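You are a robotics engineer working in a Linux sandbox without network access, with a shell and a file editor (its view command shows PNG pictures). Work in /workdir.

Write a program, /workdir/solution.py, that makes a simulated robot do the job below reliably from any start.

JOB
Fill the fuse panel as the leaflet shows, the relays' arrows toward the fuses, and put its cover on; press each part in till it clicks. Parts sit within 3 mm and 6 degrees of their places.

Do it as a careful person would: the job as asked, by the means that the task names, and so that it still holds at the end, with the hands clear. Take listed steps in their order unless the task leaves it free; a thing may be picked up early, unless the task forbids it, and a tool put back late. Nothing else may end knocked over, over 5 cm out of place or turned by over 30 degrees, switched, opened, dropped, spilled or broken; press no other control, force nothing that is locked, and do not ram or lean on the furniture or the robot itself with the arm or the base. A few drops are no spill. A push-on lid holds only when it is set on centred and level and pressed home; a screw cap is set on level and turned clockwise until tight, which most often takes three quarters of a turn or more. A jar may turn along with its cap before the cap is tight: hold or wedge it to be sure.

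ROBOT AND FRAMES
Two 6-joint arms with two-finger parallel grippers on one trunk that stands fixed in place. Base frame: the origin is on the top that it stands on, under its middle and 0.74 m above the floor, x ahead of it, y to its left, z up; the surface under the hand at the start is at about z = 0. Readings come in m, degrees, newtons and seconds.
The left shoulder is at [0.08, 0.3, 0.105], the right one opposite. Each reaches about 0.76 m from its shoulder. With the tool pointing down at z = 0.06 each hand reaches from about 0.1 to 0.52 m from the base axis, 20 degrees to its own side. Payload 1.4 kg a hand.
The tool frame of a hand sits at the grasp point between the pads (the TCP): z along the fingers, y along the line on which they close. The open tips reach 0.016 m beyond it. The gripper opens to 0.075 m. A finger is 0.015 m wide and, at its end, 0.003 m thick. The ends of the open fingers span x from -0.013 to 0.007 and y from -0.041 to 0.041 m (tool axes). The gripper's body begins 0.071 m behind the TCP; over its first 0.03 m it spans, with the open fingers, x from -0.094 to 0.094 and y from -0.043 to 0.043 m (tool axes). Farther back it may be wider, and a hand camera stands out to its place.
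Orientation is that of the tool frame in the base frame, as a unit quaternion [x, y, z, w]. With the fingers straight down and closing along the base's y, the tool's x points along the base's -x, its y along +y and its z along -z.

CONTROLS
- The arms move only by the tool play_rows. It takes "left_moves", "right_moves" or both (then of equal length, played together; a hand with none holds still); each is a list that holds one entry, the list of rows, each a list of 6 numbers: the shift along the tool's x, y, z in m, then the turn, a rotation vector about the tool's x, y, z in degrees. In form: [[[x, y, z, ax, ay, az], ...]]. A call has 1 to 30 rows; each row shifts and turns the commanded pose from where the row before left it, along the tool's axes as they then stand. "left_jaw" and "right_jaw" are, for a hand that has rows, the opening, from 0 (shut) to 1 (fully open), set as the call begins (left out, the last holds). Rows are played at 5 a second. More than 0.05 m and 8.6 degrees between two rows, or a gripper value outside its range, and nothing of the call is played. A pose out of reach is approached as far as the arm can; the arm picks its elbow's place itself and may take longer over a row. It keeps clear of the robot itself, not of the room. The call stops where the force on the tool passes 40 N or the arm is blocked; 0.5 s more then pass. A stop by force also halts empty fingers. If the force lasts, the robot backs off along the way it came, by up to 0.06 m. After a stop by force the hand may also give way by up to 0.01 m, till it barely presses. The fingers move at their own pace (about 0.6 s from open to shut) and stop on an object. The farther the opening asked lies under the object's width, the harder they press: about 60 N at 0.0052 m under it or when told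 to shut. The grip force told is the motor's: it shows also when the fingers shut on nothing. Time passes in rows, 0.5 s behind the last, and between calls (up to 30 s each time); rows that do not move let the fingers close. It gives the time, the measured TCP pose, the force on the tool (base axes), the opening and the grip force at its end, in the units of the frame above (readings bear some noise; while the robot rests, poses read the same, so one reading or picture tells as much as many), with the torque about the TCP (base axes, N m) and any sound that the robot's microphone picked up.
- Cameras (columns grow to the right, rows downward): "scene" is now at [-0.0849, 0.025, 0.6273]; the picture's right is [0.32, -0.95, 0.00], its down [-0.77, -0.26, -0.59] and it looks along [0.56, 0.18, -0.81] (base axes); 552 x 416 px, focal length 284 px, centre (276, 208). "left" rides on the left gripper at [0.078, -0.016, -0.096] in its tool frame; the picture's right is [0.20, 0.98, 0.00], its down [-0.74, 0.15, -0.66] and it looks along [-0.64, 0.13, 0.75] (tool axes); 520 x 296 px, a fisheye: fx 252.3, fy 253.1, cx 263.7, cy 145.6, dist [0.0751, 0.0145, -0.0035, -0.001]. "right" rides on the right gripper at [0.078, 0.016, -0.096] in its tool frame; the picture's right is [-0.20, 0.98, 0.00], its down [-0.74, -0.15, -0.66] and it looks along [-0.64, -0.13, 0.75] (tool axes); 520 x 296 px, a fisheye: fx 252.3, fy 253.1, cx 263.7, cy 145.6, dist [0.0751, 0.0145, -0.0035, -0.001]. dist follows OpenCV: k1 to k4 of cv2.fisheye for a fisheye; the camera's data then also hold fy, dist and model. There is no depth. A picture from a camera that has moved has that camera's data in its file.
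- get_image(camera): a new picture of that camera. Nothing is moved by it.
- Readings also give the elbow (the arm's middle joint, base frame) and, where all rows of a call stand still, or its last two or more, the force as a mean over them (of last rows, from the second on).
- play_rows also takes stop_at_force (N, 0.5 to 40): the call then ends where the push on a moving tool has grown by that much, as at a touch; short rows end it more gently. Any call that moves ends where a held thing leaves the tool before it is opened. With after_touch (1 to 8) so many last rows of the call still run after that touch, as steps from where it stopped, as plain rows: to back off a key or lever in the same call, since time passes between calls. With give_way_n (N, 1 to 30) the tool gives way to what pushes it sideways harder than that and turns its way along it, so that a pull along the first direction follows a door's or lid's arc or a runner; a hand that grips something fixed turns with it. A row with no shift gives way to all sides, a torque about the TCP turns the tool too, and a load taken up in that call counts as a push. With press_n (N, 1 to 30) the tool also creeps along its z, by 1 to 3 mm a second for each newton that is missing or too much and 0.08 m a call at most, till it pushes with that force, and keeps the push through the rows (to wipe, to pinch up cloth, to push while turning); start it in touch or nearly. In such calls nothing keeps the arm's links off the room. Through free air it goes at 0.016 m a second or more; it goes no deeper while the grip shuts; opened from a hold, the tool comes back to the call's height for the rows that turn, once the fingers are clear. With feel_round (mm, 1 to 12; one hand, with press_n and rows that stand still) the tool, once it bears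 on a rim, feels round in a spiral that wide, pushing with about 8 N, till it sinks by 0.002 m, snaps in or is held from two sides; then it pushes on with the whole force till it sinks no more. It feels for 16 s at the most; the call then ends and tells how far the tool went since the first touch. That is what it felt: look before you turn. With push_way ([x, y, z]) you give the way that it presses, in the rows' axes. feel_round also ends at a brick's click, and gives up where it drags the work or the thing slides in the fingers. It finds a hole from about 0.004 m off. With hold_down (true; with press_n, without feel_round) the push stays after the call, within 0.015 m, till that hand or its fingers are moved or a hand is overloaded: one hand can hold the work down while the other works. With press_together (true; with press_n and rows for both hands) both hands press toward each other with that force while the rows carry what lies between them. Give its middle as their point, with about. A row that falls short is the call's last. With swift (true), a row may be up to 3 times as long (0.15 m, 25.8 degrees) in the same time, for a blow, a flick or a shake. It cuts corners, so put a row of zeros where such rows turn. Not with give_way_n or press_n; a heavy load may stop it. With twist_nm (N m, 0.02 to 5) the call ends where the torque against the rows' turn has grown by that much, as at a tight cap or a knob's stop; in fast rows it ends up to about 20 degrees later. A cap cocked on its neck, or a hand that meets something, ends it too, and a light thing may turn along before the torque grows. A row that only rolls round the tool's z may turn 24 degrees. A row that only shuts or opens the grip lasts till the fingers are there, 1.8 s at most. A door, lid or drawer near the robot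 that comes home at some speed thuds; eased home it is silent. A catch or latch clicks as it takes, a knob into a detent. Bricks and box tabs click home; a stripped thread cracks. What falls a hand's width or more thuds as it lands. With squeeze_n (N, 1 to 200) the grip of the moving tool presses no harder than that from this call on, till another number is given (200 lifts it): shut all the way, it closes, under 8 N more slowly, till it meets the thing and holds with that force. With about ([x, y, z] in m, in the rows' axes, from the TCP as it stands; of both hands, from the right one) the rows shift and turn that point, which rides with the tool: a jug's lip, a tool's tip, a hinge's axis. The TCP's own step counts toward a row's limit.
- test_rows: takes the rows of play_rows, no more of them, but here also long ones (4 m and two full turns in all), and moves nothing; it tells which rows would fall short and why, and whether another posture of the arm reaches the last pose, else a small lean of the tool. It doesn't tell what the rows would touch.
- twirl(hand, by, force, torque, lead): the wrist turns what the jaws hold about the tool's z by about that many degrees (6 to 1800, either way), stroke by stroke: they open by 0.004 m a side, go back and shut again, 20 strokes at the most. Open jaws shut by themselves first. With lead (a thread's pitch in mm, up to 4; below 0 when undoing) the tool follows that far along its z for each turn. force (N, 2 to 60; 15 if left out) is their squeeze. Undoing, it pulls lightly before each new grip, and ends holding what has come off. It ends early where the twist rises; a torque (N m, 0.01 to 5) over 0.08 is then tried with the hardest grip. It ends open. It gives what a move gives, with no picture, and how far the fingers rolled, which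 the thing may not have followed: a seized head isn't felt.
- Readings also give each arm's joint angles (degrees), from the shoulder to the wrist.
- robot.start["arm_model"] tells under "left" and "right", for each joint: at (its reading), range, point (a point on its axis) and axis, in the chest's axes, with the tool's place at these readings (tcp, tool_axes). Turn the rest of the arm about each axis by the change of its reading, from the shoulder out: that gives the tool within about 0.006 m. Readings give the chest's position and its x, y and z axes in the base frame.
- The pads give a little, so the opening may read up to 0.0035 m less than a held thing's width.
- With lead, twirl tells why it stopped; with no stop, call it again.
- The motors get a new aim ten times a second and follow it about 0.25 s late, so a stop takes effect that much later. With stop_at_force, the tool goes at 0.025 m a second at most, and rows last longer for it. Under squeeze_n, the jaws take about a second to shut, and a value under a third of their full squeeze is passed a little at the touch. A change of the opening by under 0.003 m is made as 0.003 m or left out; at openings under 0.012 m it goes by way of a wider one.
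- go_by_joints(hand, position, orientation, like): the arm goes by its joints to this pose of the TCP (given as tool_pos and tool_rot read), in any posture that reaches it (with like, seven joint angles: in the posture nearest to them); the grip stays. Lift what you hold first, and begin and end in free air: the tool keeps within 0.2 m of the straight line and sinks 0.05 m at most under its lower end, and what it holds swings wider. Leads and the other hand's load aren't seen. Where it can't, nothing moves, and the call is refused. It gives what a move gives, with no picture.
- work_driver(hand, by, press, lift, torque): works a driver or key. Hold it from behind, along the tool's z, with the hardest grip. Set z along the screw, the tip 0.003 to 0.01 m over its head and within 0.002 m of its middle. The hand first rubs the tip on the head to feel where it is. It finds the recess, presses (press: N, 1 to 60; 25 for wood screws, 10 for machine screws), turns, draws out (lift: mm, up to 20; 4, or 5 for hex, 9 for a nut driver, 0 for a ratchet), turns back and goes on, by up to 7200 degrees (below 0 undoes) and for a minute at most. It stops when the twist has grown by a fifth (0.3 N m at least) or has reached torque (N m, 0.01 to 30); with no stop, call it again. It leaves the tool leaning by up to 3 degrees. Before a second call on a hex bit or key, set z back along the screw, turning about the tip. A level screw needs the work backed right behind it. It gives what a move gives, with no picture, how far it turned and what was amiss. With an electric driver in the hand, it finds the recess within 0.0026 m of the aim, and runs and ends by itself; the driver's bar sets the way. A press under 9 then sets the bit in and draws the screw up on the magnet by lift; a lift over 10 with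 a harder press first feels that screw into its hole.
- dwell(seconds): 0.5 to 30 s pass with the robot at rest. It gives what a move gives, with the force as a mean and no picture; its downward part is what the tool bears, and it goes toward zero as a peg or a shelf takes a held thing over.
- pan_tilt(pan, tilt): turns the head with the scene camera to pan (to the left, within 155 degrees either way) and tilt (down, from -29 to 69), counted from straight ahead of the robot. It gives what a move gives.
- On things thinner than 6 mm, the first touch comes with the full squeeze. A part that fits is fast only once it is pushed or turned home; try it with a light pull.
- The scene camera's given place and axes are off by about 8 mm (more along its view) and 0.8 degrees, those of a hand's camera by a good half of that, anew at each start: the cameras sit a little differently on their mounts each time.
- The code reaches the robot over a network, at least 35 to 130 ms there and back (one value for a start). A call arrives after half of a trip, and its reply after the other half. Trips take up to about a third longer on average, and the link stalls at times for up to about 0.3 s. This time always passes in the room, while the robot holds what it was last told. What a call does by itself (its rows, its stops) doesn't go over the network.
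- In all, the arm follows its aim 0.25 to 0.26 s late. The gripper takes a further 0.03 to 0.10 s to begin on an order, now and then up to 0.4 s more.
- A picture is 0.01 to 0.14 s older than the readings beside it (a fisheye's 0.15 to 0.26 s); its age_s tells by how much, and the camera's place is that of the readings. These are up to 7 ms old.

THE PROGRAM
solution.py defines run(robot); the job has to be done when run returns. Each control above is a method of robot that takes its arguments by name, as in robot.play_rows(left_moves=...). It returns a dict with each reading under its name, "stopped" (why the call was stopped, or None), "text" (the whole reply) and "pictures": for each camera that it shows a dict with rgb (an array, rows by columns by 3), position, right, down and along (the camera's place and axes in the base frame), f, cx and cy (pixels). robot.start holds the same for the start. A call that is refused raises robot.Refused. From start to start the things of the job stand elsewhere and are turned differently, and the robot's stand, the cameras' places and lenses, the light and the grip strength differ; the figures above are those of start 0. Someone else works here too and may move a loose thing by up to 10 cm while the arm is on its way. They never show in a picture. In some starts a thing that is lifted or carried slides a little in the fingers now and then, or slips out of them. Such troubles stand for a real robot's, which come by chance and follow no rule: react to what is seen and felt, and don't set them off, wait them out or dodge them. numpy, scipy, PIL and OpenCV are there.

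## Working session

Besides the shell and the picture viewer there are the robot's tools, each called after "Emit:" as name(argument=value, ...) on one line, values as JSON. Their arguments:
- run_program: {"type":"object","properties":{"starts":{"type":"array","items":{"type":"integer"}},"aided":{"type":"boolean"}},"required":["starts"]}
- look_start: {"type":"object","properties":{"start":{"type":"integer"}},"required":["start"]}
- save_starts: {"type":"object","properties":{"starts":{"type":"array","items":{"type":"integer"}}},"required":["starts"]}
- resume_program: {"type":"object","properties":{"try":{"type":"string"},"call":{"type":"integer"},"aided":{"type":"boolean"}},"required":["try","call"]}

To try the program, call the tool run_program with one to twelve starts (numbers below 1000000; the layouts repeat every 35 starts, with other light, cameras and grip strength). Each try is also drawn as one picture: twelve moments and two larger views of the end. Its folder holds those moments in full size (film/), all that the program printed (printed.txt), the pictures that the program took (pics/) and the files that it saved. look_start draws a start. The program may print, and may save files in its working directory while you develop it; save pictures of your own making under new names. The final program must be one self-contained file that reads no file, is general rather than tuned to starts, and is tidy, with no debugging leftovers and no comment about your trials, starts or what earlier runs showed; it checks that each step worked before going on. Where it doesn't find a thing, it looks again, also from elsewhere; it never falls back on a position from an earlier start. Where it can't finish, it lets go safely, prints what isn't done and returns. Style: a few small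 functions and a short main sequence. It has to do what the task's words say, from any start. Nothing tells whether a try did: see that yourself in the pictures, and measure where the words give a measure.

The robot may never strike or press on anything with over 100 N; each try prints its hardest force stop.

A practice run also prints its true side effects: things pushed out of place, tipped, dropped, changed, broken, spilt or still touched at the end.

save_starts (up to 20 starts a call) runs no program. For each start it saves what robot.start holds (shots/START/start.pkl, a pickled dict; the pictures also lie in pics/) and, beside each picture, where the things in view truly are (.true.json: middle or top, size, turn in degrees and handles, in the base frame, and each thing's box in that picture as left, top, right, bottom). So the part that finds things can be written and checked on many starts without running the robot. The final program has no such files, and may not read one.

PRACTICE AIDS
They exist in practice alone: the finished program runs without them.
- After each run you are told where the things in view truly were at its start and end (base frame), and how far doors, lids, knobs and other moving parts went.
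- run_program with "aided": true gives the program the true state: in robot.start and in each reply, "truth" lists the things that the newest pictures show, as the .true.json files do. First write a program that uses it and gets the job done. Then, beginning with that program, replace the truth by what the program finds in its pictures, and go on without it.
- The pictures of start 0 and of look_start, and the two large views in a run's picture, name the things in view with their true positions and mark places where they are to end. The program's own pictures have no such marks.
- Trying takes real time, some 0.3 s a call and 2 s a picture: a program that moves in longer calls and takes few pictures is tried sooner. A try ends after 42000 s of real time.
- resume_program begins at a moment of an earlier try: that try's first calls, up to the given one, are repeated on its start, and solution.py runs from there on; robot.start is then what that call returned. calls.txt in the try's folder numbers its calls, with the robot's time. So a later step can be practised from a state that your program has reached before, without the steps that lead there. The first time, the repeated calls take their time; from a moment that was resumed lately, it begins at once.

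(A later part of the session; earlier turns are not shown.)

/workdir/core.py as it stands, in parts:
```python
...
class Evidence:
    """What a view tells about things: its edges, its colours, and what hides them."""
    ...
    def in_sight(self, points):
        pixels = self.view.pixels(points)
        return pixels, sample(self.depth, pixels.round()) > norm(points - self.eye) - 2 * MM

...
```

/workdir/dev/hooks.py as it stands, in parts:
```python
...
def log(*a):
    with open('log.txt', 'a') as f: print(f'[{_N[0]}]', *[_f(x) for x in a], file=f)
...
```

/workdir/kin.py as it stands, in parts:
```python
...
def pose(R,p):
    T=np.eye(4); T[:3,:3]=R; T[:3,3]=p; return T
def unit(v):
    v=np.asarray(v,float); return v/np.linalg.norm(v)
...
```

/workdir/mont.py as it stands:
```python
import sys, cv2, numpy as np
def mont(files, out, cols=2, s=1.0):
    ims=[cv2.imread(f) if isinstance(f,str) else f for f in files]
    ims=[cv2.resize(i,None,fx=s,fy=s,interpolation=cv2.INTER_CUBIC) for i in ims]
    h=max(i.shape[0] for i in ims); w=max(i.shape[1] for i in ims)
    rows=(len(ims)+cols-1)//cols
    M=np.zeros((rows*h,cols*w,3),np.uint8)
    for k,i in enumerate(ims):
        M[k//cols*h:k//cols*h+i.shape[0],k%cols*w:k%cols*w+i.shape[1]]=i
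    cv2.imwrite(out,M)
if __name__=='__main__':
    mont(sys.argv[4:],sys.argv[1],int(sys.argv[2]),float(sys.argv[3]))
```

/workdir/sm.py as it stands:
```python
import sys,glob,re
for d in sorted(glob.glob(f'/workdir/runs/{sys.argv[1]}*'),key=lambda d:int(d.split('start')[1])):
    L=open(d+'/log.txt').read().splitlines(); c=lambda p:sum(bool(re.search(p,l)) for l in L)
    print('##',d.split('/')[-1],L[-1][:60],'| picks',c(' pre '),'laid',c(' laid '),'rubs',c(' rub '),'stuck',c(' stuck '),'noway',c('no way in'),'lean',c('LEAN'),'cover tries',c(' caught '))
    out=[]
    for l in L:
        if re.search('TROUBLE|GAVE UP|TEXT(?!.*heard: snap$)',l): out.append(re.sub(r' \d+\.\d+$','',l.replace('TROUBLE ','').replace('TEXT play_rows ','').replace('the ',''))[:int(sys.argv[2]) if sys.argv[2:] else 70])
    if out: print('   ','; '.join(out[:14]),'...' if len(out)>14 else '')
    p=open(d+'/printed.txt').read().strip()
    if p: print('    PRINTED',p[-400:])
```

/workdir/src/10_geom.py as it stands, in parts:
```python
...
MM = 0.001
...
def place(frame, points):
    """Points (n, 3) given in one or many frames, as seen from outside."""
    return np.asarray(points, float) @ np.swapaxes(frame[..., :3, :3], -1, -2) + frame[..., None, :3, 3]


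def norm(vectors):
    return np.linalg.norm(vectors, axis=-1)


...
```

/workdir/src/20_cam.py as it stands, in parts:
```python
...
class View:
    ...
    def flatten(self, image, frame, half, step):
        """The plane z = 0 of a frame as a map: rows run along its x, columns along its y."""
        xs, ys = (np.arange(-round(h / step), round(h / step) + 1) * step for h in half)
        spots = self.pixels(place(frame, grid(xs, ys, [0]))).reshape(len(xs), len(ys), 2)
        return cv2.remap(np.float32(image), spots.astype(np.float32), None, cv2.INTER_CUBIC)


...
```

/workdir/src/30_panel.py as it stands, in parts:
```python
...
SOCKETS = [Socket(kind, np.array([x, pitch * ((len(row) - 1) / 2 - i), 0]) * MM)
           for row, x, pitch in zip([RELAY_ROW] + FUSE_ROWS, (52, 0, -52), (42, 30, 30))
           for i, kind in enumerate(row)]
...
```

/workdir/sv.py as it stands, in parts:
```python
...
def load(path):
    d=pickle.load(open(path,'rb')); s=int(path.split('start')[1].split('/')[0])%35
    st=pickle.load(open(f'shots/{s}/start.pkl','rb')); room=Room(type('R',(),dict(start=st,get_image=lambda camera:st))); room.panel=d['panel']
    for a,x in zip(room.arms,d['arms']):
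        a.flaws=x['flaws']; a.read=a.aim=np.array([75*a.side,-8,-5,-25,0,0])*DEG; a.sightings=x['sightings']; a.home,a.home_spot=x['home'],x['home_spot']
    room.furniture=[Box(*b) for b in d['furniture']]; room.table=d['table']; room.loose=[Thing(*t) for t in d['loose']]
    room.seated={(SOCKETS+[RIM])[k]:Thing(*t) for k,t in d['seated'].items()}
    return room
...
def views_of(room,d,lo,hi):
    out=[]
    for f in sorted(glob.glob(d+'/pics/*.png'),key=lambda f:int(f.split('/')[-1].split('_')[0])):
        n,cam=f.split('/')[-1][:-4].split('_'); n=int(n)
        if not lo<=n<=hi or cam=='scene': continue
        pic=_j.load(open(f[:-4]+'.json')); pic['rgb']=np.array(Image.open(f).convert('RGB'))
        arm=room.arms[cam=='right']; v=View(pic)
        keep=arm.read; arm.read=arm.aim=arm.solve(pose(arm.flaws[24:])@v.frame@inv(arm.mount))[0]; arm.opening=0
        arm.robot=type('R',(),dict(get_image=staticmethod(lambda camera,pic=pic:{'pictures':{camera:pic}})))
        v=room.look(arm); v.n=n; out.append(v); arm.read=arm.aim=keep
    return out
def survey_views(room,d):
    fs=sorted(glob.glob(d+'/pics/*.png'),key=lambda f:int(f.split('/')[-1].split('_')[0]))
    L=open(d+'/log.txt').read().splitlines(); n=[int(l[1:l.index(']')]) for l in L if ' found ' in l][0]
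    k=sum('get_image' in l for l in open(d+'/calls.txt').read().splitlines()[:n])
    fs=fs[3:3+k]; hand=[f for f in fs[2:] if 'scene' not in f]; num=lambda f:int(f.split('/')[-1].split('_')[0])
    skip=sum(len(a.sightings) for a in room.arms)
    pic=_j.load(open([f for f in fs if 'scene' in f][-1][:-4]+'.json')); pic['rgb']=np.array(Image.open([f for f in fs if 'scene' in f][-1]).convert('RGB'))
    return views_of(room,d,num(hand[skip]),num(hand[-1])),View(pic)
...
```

Emit:
run_program(starts=[143,106,109,110,113,115,116,118])

```text
start 143: the program ran to its end; ended at 2576 s after 1685 calls; force stops 0; side effects: none; picture: runs/056_start143/film.png
truly, at the start (base frame, m): fifty amp fuse middle [0.477, 0.153, 0.005], turned 30.0 degrees; thirty amp fuse middle [0.545, 0.377, 0.005], turned -72.0 degrees; twenty amp fuse middle [0.427, 0.284, 0.005], turned -90.0 degrees; sixty amp fuse middle [0.47, 0.373, 0.005], turned 84.0 degrees; forty amp fuse middle [0.234, 0.184, 0.005], turned -134.0 degrees; thirty amp fuse middle [0.367, 0.133, 0.005], turned -170.0 degrees; twenty amp fuse middle [0.183, 0.41, 0.005], turned 25.0 degrees; sixty amp fuse middle [0.184, -0.088, 0.005], turned -21.0 degrees; fifty amp fuse middle [0.391, 0.455, 0.005], turned 164.0 degrees; twenty amp fuse middle [0.455, 0.21, 0.005], turned 88.0 degrees; forty amp fuse middle [0.202, 0.021, 0.005], turned -86.0 degrees; thirty amp fuse middle [0.115, 0.018, 0.005], turned -164.0 degrees; grey relay middle [0.159, -0.207, 0.014], turned -145.0 degrees; white relay middle [0.117, -0.045, 0.014], turned 45.0 degrees; grey relay middle [0.395, -0.384, 0.014], turned -80.0 degrees; grey relay middle [0.439, -0.142, 0.014], turned 155.0 degrees
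truly, at the end (base frame, m): fifty amp fuse middle [0.331, 0.075, 0.039], turned 90.0 degrees; thirty amp fuse middle [0.279, -0.075, 0.039], turned 90.0 degrees; twenty amp fuse middle [0.279, -0.015, 0.039], turned 90.0 degrees; sixty amp fuse middle [0.279, 0.045, 0.039], turned 90.0 degrees; forty amp fuse middle [0.279, -0.045, 0.038], turned 90.0 degrees; thirty amp fuse middle [0.331, 0.045, 0.039], turned 90.0 degrees; twenty amp fuse middle [0.279, 0.075, 0.039], turned 90.0 degrees; sixty amp fuse middle [0.331, -0.015, 0.039], turned 90.0 degrees; fifty amp fuse middle [0.279, 0.015, 0.039], turned 90.0 degrees; twenty amp fuse middle [0.331, 0.015, 0.039], turned 90.0 degrees; forty amp fuse middle [0.331, -0.045, 0.039], turned 90.0 degrees; thirty amp fuse middle [0.331, -0.075, 0.039], turned 90.0 degrees; grey relay middle [0.383, -0.042, 0.041], turned -89.0 degrees; white relay middle [0.383, -0.084, 0.042], turned -89.0 degrees; grey relay middle [0.383, 0.0, 0.042], turned -90.0 degrees; grey relay middle [0.383, 0.084, 0.042], turned -90.0 degrees

start 106: the program ran to its end; ended at 2772 s after 1763 calls; force stops 0; side effects: none; picture: runs/056_start106/film.png
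truly, at the start (base frame, m): fifty amp fuse middle [0.114, -0.097, 0.005], turned -37.0 degrees; thirty amp fuse middle [0.191, -0.093, 0.005], turned 178.0 degrees; twenty amp fuse middle [0.295, 0.251, 0.005], turned -179.0 degrees; sixty amp fuse middle [0.452, 0.049, 0.005], turned -137.0 degrees; forty amp fuse middle [0.123, 0.141, 0.005], turned -98.0 degrees; thirty amp fuse middle [0.444, -0.026, 0.005], turned -110.0 degrees; twenty amp fuse middle [0.482, -0.252, 0.005], turned -18.0 degrees; sixty amp fuse middle [0.454, 0.125, 0.005], turned -72.0 degrees; fifty amp fuse middle [0.464, -0.177, 0.005], turned 128.0 degrees; twenty amp fuse middle [0.167, -0.026, 0.005], turned -72.0 degrees; forty amp fuse middle [0.36, -0.039, 0.005], turned 83.0 degrees; thirty amp fuse middle [0.258, -0.06, 0.005], turned -40.0 degrees; grey relay middle [0.211, -0.153, 0.014], turned -99.0 degrees; white relay middle [0.122, -0.564, 0.014], turned 11.0 degrees; grey relay middle [0.215, -0.304, 0.014], turned -66.0 degrees; grey relay middle [0.277, -0.728, 0.014], turned -2.0 degrees
truly, at the end (base frame, m): fifty amp fuse middle [0.279, -0.185, 0.038], turned 90.0 degrees; thirty amp fuse middle [0.331, -0.275, 0.038], turned 90.0 degrees; twenty amp fuse middle [0.279, -0.215, 0.038], turned 90.0 degrees; sixty amp fuse middle [0.279, -0.155, 0.038], turned 90.0 degrees; forty amp fuse middle [0.279, -0.245, 0.039], turned 90.0 degrees; thirty amp fuse middle [0.279, -0.275, 0.039], turned 90.0 degrees; twenty amp fuse middle [0.279, -0.125, 0.038], turned -90.0 degrees; sixty amp fuse middle [0.331, -0.215, 0.038], turned 90.0 degrees; fifty amp fuse middle [0.331, -0.125, 0.038], turned 90.0 degrees; twenty amp fuse middle [0.331, -0.185, 0.038], turned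 90.0 degrees; forty amp fuse middle [0.331, -0.245, 0.038], turned 90.0 degrees; thirty amp fuse middle [0.331, -0.155, 0.039], turned -90.0 degrees; grey relay middle [0.383, -0.116, 0.041], turned -90.0 degrees; white relay middle [0.383, -0.158, 0.042], turned -90.0 degrees; grey relay middle [0.383, -0.2, 0.041], turned -90.0 degrees; grey relay middle [0.383, -0.242, 0.042], turned -90.0 degrees

start 109: the program ran to its end; ended at 2803 s after 1770 calls; force stops 1, the hardest at 53 N; side effects: none; picture: runs/056_start109/film.png
truly, at the start (base frame, m): fifty amp fuse middle [0.201, 0.382, 0.005], turned 53.0 degrees; thirty amp fuse middle [0.3, 0.562, 0.005], turned -157.0 degrees; twenty amp fuse middle [0.214, 0.107, 0.005], turned -44.0 degrees; sixty amp fuse middle [0.439, 0.269, 0.005], turned -4.0 degrees; forty amp fuse middle [0.44, 0.369, 0.005], turned -94.0 degrees; thirty amp fuse middle [0.511, 0.434, 0.005], turned -179.0 degrees; twenty amp fuse middle [0.429, 0.219, 0.005], turned 85.0 degrees; sixty amp fuse middle [0.365, 0.279, 0.005], turned 13.0 degrees; fifty amp fuse middle [0.472, 0.116, 0.005], turned 170.0 degrees; twenty amp fuse middle [0.112, 0.17, 0.005], turned 85.0 degrees; forty amp fuse middle [0.444, 0.48, 0.005], turned -104.0 degrees; thirty amp fuse middle [0.363, 0.532, 0.005], turned 178.0 degrees; grey relay middle [0.198, -0.059, 0.014], turned 169.0 degrees; white relay middle [0.376, -0.044, 0.014], turned -67.0 degrees; grey relay middle [0.295, -0.363, 0.014], turned -165.0 degrees; grey relay middle [0.11, -0.129, 0.014], turned -154.0 degrees
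truly, at the end (base frame, m): fifty amp fuse middle [0.279, 0.115, 0.039], turned 90.0 degrees; thirty amp fuse middle [0.279, 0.025, 0.039], turned 90.0 degrees; twenty amp fuse middle [0.331, 0.115, 0.039], turned 90.0 degrees; sixty amp fuse middle [0.279, 0.145, 0.038], turned 90.0 degrees; forty amp fuse middle [0.331, 0.055, 0.039], turned 90.0 degrees; thirty amp fuse middle [0.331, 0.025, 0.039], turned 90.0 degrees; twenty amp fuse middle [0.279, 0.085, 0.039], turned 90.0 degrees; sixty amp fuse middle [0.331, 0.085, 0.038], turned 90.0 degrees; fifty amp fuse middle [0.331, 0.175, 0.038], turned 90.0 degrees; twenty amp fuse middle [0.279, 0.175, 0.039], turned 90.0 degrees; forty amp fuse middle [0.279, 0.055, 0.039], turned 90.0 degrees; thirty amp fuse middle [0.331, 0.145, 0.039], turned 90.0 degrees; grey relay middle [0.383, 0.058, 0.042], turned -91.0 degrees; white relay middle [0.383, 0.142, 0.042], turned -91.0 degrees; grey relay middle [0.383, 0.184, 0.042], turned -91.0 degrees; grey relay middle [0.383, 0.1, 0.041], turned -90.0 degrees

start 110: the program ran to its end; ended at 3384 s after 2153 calls; force stops 0; side effects: none; picture: runs/056_start110/film.png
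truly, at the start (base frame, m): fifty amp fuse middle [0.424, 0.474, 0.005], turned -153.0 degrees; thirty amp fuse middle [0.371, 0.332, 0.005], turned 110.0 degrees; twenty amp fuse middle [0.205, 0.222, 0.005], turned 62.0 degrees; sixty amp fuse middle [0.157, 0.277, 0.005], turned 11.0 degrees; forty amp fuse middle [0.51, 0.632, 0.005], turned 7.0 degrees; thirty amp fuse middle [0.47, 0.405, 0.005], turned -51.0 degrees; twenty amp fuse middle [0.503, 0.224, 0.005], turned -147.0 degrees; sixty amp fuse middle [0.432, 0.198, 0.005], turned 4.0 degrees; fifty amp fuse middle [0.303, 0.335, 0.005], turned -162.0 degrees; twenty amp fuse middle [0.386, 0.621, 0.005], turned -37.0 degrees; thirty amp fuse middle [0.445, 0.346, 0.005], turned 2.0 degrees; grey relay middle [0.11, 0.068, 0.014], turned 53.0 degrees; white relay middle [0.346, 0.07, 0.014], turned -2.0 degrees; grey relay middle [0.105, -0.132, 0.014], turned 19.0 degrees; grey relay middle [0.467, 0.142, 0.014], turned 86.0 degrees; white relay middle [0.203, 0.131, 0.014], turned 94.0 degrees
truly, at the end (base frame, m): fifty amp fuse middle [0.279, 0.215, 0.038], turned 90.0 degrees; thirty amp fuse middle [0.331, 0.245, 0.038], turned 90.0 degrees; twenty amp fuse middle [0.279, 0.275, 0.039], turned 90.0 degrees; sixty amp fuse middle [0.279, 0.245, 0.038], turned 90.0 degrees; forty amp fuse middle [0.331, 0.155, 0.039], turned 90.0 degrees; thirty amp fuse middle [0.279, 0.125, 0.039], turned -90.0 degrees; twenty amp fuse middle [0.331, 0.215, 0.039], turned 90.0 degrees; sixty amp fuse middle [0.331, 0.185, 0.039], turned 90.0 degrees; fifty amp fuse middle [0.331, 0.275, 0.039], turned 90.0 degrees; twenty amp fuse middle [0.279, 0.185, 0.039], turned 90.0 degrees; forty amp fuse middle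 [0.279, 0.155, 0.039], turned 90.0 degrees; thirty amp fuse middle [0.331, 0.125, 0.039], turned 90.0 degrees; grey relay middle [0.383, 0.284, 0.042], turned -91.0 degrees; white relay middle [0.383, 0.243, 0.042], turned -90.0 degrees; grey relay middle [0.383, 0.158, 0.042], turned -91.0 degrees; grey relay middle [0.383, 0.2, 0.042], turned -91.0 degrees

start 113: the program ran to its end; ended at 3208 s after 2058 calls; force stops 0; side effects: none; picture: runs/056_start113/film.png
truly, at the start (base frame, m): fifty amp fuse middle [0.482, 0.016, 0.005], turned -7.0 degrees; thirty amp fuse middle [0.445, 0.07, 0.005], turned 87.0 degrees; twenty amp fuse middle [0.254, 0.217, 0.005], turned 97.0 degrees; sixty amp fuse middle [0.45, -0.29, 0.005], turned 121.0 degrees; forty amp fuse middle [0.152, 0.048, 0.005], turned -102.0 degrees; thirty amp fuse middle [0.232, 0.012, 0.005], turned 50.0 degrees; twenty amp fuse middle [0.209, -0.292, 0.005], turned 113.0 degrees; sixty amp fuse middle [0.174, 0.168, 0.005], turned 160.0 degrees; fifty amp fuse middle [0.445, 0.151, 0.005], turned -146.0 degrees; twenty amp fuse middle [0.25, 0.266, 0.005], turned 55.0 degrees; forty amp fuse middle [0.336, -0.038, 0.005], turned -179.0 degrees; thirty amp fuse middle [0.402, -0.062, 0.005], turned 146.0 degrees; grey relay middle [0.17, -0.605, 0.014], turned 99.0 degrees; white relay middle [0.426, -0.352, 0.014], turned 171.0 degrees; grey relay middle [0.298, -0.327, 0.014], turned 172.0 degrees; grey relay middle [0.174, -0.544, 0.014], turned 152.0 degrees
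truly, at the end (base frame, m): fifty amp fuse middle [0.279, -0.185, 0.039], turned 90.0 degrees; thirty amp fuse middle [0.331, -0.155, 0.039], turned 90.0 degrees; twenty amp fuse middle [0.331, -0.185, 0.038], turned -90.0 degrees; sixty amp fuse middle [0.279, -0.155, 0.039], turned 90.0 degrees; forty amp fuse middle [0.279, -0.245, 0.039], turned 90.0 degrees; thirty amp fuse middle [0.331, -0.275, 0.039], turned 90.0 degrees; twenty amp fuse middle [0.279, -0.125, 0.039], turned 90.0 degrees; sixty amp fuse middle [0.331, -0.215, 0.038], turned 90.0 degrees; fifty amp fuse middle [0.331, -0.125, 0.038], turned 90.0 degrees; twenty amp fuse middle [0.279, -0.215, 0.039], turned 90.0 degrees; forty amp fuse middle [0.331, -0.245, 0.039], turned 90.0 degrees; thirty amp fuse middle [0.279, -0.275, 0.038], turned 90.0 degrees; grey relay middle [0.383, -0.242, 0.041], turned -90.0 degrees; white relay middle [0.383, -0.284, 0.042], turned -90.0 degrees; grey relay middle [0.383, -0.116, 0.041], turned -90.0 degrees; grey relay middle [0.383, -0.2, 0.041], turned -89.0 degrees

start 115: the program ran to its end; ended at 2871 s after 1807 calls; force stops 1, the hardest at 49 N; side effects: none; picture: runs/056_start115/film.png
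truly, at the start (base frame, m): fifty amp fuse middle [0.348, 0.643, 0.005], turned 72.0 degrees; thirty amp fuse middle [0.433, 0.478, 0.005], turned 65.0 degrees; twenty amp fuse middle [0.433, 0.221, 0.005], turned -45.0 degrees; sixty amp fuse middle [0.179, 0.203, 0.005], turned 99.0 degrees; forty amp fuse middle [0.287, 0.681, 0.005], turned -99.0 degrees; thirty amp fuse middle [0.393, 0.347, 0.005], turned -145.0 degrees; twenty amp fuse middle [0.464, 0.573, 0.005], turned -56.0 degrees; sixty amp fuse middle [0.185, 0.259, 0.005], turned -101.0 degrees; fifty amp fuse middle [0.201, 0.474, 0.005], turned -93.0 degrees; twenty amp fuse middle [0.187, 0.595, 0.005], turned 110.0 degrees; forty amp fuse middle [0.503, 0.427, 0.005], turned -175.0 degrees; thirty amp fuse middle [0.258, 0.346, 0.005], turned 69.0 degrees; grey relay middle [0.361, -0.21, 0.014], turned 136.0 degrees; white relay middle [0.202, -0.166, 0.014], turned 130.0 degrees; grey relay middle [0.179, -0.309, 0.014], turned 114.0 degrees; grey relay middle [0.093, -0.067, 0.014], turned 66.0 degrees
truly, at the end (base frame, m): fifty amp fuse middle [0.279, 0.215, 0.039], turned 90.0 degrees; thirty amp fuse middle [0.279, 0.125, 0.039], turned -90.0 degrees; twenty amp fuse middle [0.331, 0.215, 0.039], turned 90.0 degrees; sixty amp fuse middle [0.331, 0.185, 0.039], turned 90.0 degrees; forty amp fuse middle [0.279, 0.155, 0.039], turned 90.0 degrees; thirty amp fuse middle [0.331, 0.125, 0.038], turned 90.0 degrees; twenty amp fuse middle [0.279, 0.275, 0.039], turned 90.0 degrees; sixty amp fuse middle [0.279, 0.245, 0.039], turned 90.0 degrees; fifty amp fuse middle [0.331, 0.275, 0.038], turned 90.0 degrees; twenty amp fuse middle [0.279, 0.185, 0.039], turned 90.0 degrees;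 forty amp fuse middle [0.331, 0.155, 0.039], turned 90.0 degrees; thirty amp fuse middle [0.331, 0.245, 0.039], turned 90.0 degrees; grey relay middle [0.383, 0.158, 0.042], turned -90.0 degrees; white relay middle [0.383, 0.117, 0.042], turned -90.0 degrees; grey relay middle [0.383, 0.2, 0.042], turned -90.0 degrees; grey relay middle [0.383, 0.284, 0.042], turned -90.0 degrees

start 116: the program ran to its end; ended at 2754 s after 1793 calls; force stops 1, the hardest at 40 N; side effects: none; picture: runs/056_start116/film.png
truly, at the start (base frame, m): fifty amp fuse middle [0.345, 0.341, 0.005], turned -139.0 degrees; thirty amp fuse middle [0.365, 0.263, 0.005], turned 167.0 degrees; twenty amp fuse middle [0.46, 0.12, 0.005], turned 127.0 degrees; sixty amp fuse middle [0.431, 0.047, 0.005], turned -34.0 degrees; forty amp fuse middle [0.137, 0.006, 0.005], turned -80.0 degrees; thirty amp fuse middle [0.467, -0.172, 0.005], turned 73.0 degrees; twenty amp fuse middle [0.08, 0.082, 0.005], turned -161.0 degrees; sixty amp fuse middle [0.189, -0.025, 0.005], turned -98.0 degrees; fifty amp fuse middle [0.394, -0.014, 0.005], turned -155.0 degrees; twenty amp fuse middle [0.454, 0.216, 0.005], turned 25.0 degrees; forty amp fuse middle [0.182, 0.071, 0.005], turned -25.0 degrees; thirty amp fuse middle [0.288, 0.349, 0.005], turned 7.0 degrees; grey relay middle [0.169, -0.495, 0.014], turned -165.0 degrees; white relay middle [0.38, -0.618, 0.014], turned 41.0 degrees; grey relay middle [0.2, -0.309, 0.014], turned 162.0 degrees; grey relay middle [0.476, -0.23, 0.014], turned 165.0 degrees
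truly, at the end (base frame, m): fifty amp fuse middle [0.331, -0.075, 0.039], turned 90.0 degrees; thirty amp fuse middle [0.331, -0.225, 0.039], turned 90.0 degrees; twenty amp fuse middle [0.279, -0.165, 0.039], turned 90.0 degrees; sixty amp fuse middle [0.279, -0.105, 0.038], turned 90.0 degrees; forty amp fuse middle [0.331, -0.195, 0.039], turned 90.0 degrees; thirty amp fuse middle [0.279, -0.225, 0.038], turned 90.0 degrees; twenty amp fuse middle [0.331, -0.135, 0.039], turned 90.0 degrees; sixty amp fuse middle [0.331, -0.165, 0.039], turned 90.0 degrees; fifty amp fuse middle [0.279, -0.135, 0.039], turned 90.0 degrees; twenty amp fuse middle [0.279, -0.075, 0.039], turned 90.0 degrees; forty amp fuse middle [0.279, -0.195, 0.038], turned 90.0 degrees; thirty amp fuse middle [0.331, -0.105, 0.039], turned 90.0 degrees; grey relay middle [0.383, -0.192, 0.043], turned -90.0 degrees; white relay middle [0.383, -0.234, 0.042], turned -90.0 degrees; grey relay middle [0.383, -0.15, 0.042], turned -89.0 degrees; grey relay middle [0.383, -0.066, 0.041], turned -90.0 degrees

start 118: the program ran to its end; ended at 2631 s after 1726 calls; force stops 2, the hardest at 56 N; side effects: none; picture: runs/056_start118/film.png
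truly, at the start (base frame, m): fifty amp fuse middle [0.404, 0.066, 0.005], turned 166.0 degrees; thirty amp fuse middle [0.209, 0.026, 0.005], turned -84.0 degrees; twenty amp fuse middle [0.191, 0.292, 0.005], turned -83.0 degrees; sixty amp fuse middle [0.499, -0.159, 0.005], turned 89.0 degrees; forty amp fuse middle [0.434, 0.162, 0.005], turned -133.0 degrees; thirty amp fuse middle [0.137, -0.069, 0.005], turned -140.0 degrees; twenty amp fuse middle [0.048, 0.122, 0.005], turned -115.0 degrees; sixty amp fuse middle [0.362, 0.071, 0.005], turned -68.0 degrees; fifty amp fuse middle [0.309, 0.347, 0.005], turned 108.0 degrees; twenty amp fuse middle [0.176, 0.148, 0.005], turned 109.0 degrees; forty amp fuse middle [0.436, 0.086, 0.005], turned 155.0 degrees; thirty amp fuse middle [0.39, 0.345, 0.005], turned 111.0 degrees; grey relay middle [0.112, -0.447, 0.014], turned 101.0 degrees; white relay middle [0.323, -0.382, 0.014], turned 118.0 degrees; grey relay middle [0.228, -0.216, 0.014], turned 122.0 degrees; grey relay middle [0.435, -0.126, 0.014], turned -123.0 degrees
truly, at the end (base frame, m): fifty amp fuse middle [0.279, -0.085, 0.039], turned 90.0 degrees; thirty amp fuse middle [0.331, -0.175, 0.038], turned 90.0 degrees; forty amp fuse middle [0.331, -0.145, 0.039], turned 90.0 degrees; thirty amp fuse middle [0.279, -0.175, 0.039], turned 90.0 degrees; twenty amp fuse middle [0.279, -0.115, 0.038], turned 90.0 degrees; sixty amp fuse middle [0.279, -0.055, 0.038], turned 90.0 degrees; twenty amp fuse middle [0.279, -0.025, 0.039], turned 90.0 degrees; forty amp fuse middle [0.279, -0.145, 0.038], turned 90.0 degrees; grey relay middle [0.383, -0.016, 0.042], turned -90.0 degrees; white relay middle [0.383, -0.058, 0.042], turned -90.0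 degrees; grey relay middle [0.383, -0.142, 0.041], turned -90.0 degrees; grey relay middle [0.383, -0.1, 0.041], turned -90.0 degrees; white relay middle [0.383, -0.184, 0.042], turned -89.0 degrees; clear cover middle [0.326, -0.1, 0.068], turned -90.0 degrees
```

```bash
cd /workdir; python3 sm.py 056 60
```

```text
## 056_start106 [1763] END 18 2772.1 cpu 267 MB 271 | picks 25 laid 6 rubs 17 stuck 0 noway 0 lean 1 cover tries 1
    [905] right hand missed green part; [910] row 8 (left hand): held thing left tool heard: thud; [910] right arm was stopped: stopped in row 8 (left hand): h 
## 056_start109 [1770] END 18 2803.2 cpu 270 MB 258 | picks 24 laid 5 rubs 17 stuck 0 noway 0 lean 5 cover tries 1
    [1200]  right hand out of reach, approached as far as arm ca; [1200] right arm fell short 
## 056_start110 [2151] END 18 3383.8 cpu 359 MB 245 | picks 35 laid 14 rubs 17 stuck 0 noway 0 lean 2 cover tries 1
    [683] right hand met something on its way to yellow part; [1023] left hand missed orange part; [1327] no hand can get at blue part; [1624] right hand met something on its way to yellow part; [1655] right arm cannot reach along its way; [1903] no hand can get at blue part; [1937] no hand can get at blue part 
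## 056_start113 [2058] END 18 3207.7 cpu 337 MB 295 | picks 28 laid 8 rubs 19 stuck 0 noway 0 lean 1 cover tries 1
    [435] white part is not where it was; [664] a part is not where it was; [834] row 16 (right hand): held thing left tool heard: thud; [834] right arm was stopped: stopped in row 16 (right hand):; [890] a part is not where it was; [1112] row 5 (left hand): held thing left tool; [1112] left arm was stopped: stopped in row 5 (left hand): h 
## 056_start115 [1807] END 18 2870.7 cpu 254 MB 246 | picks 28 laid 10 rubs 17 stuck 0 noway 0 lean 4 cover tries 1
    [204] a part is not where it was 
## 056_start116 [1793] END 18 2753.7 cpu 303 MB 249 | picks 26 laid 7 rubs 17 stuck 0 noway 0 lean 7 cover tries 1
    [542] TEXT go_by_joints stopped (right hand): held thing lef; [543] grey part slipped from right hand 
## 056_start118 [1726] END 18 2630.9 cpu 318 MB 259 | picks 24 laid 6 rubs 17 stuck 0 noway 0 lean 0 cover tries 1
    [610] a part is not where it was; [622] a part is not where it was 
## 056_start143 [1685] END 18 2575.9 cpu 273 MB 245 | picks 22 laid 3 rubs 17 stuck 0 noway 0 lean 1 cover tries 1
    [420] left hand missed white part; [540] left hand met something on its way to grey part 
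```

```bash
cd /workdir && cat > t81.py <<'E'
from sv import *
out=[]
for s in (143,106):
    d=f'runs/056_start{s}'; room=load(d+'/k17.state')
    n=[int(l[1:l.index(']')]) for l in open(d+'/log.txt') if 'seated 16' in l][0]
    nums=sorted(int(f.split('/')[-1].split('_')[0]) for f in glob.glob(d+'/pics/*.png'))
    vs=views_of(room,d,nums[-22],nums[-1])
    top=room.panel@pose(15.6*MM*Z); pts=place(top,[k.mouth for k in SOCKETS[5:]])
    w=[]
    for v in vs:
        e=Evidence(v); w.append((e.in_sight(pts[None])[1][0]*(-unit(pts-e.eye)[:,2])/norm(pts-e.eye)).sum())
    for i in np.argsort(w)[::-1][:2]:
        im=vs[i].flatten(vs[i].rgb,top@pose(-0.026*X),(0.05,0.1),0.36*MM)[::-1,::-1,::-1].clip(0,255).astype(np.uint8); out.append(im.copy())
mont(out,'v/b1.png',2,1)
E
python3 t81.py
```

```text
(no output)
```

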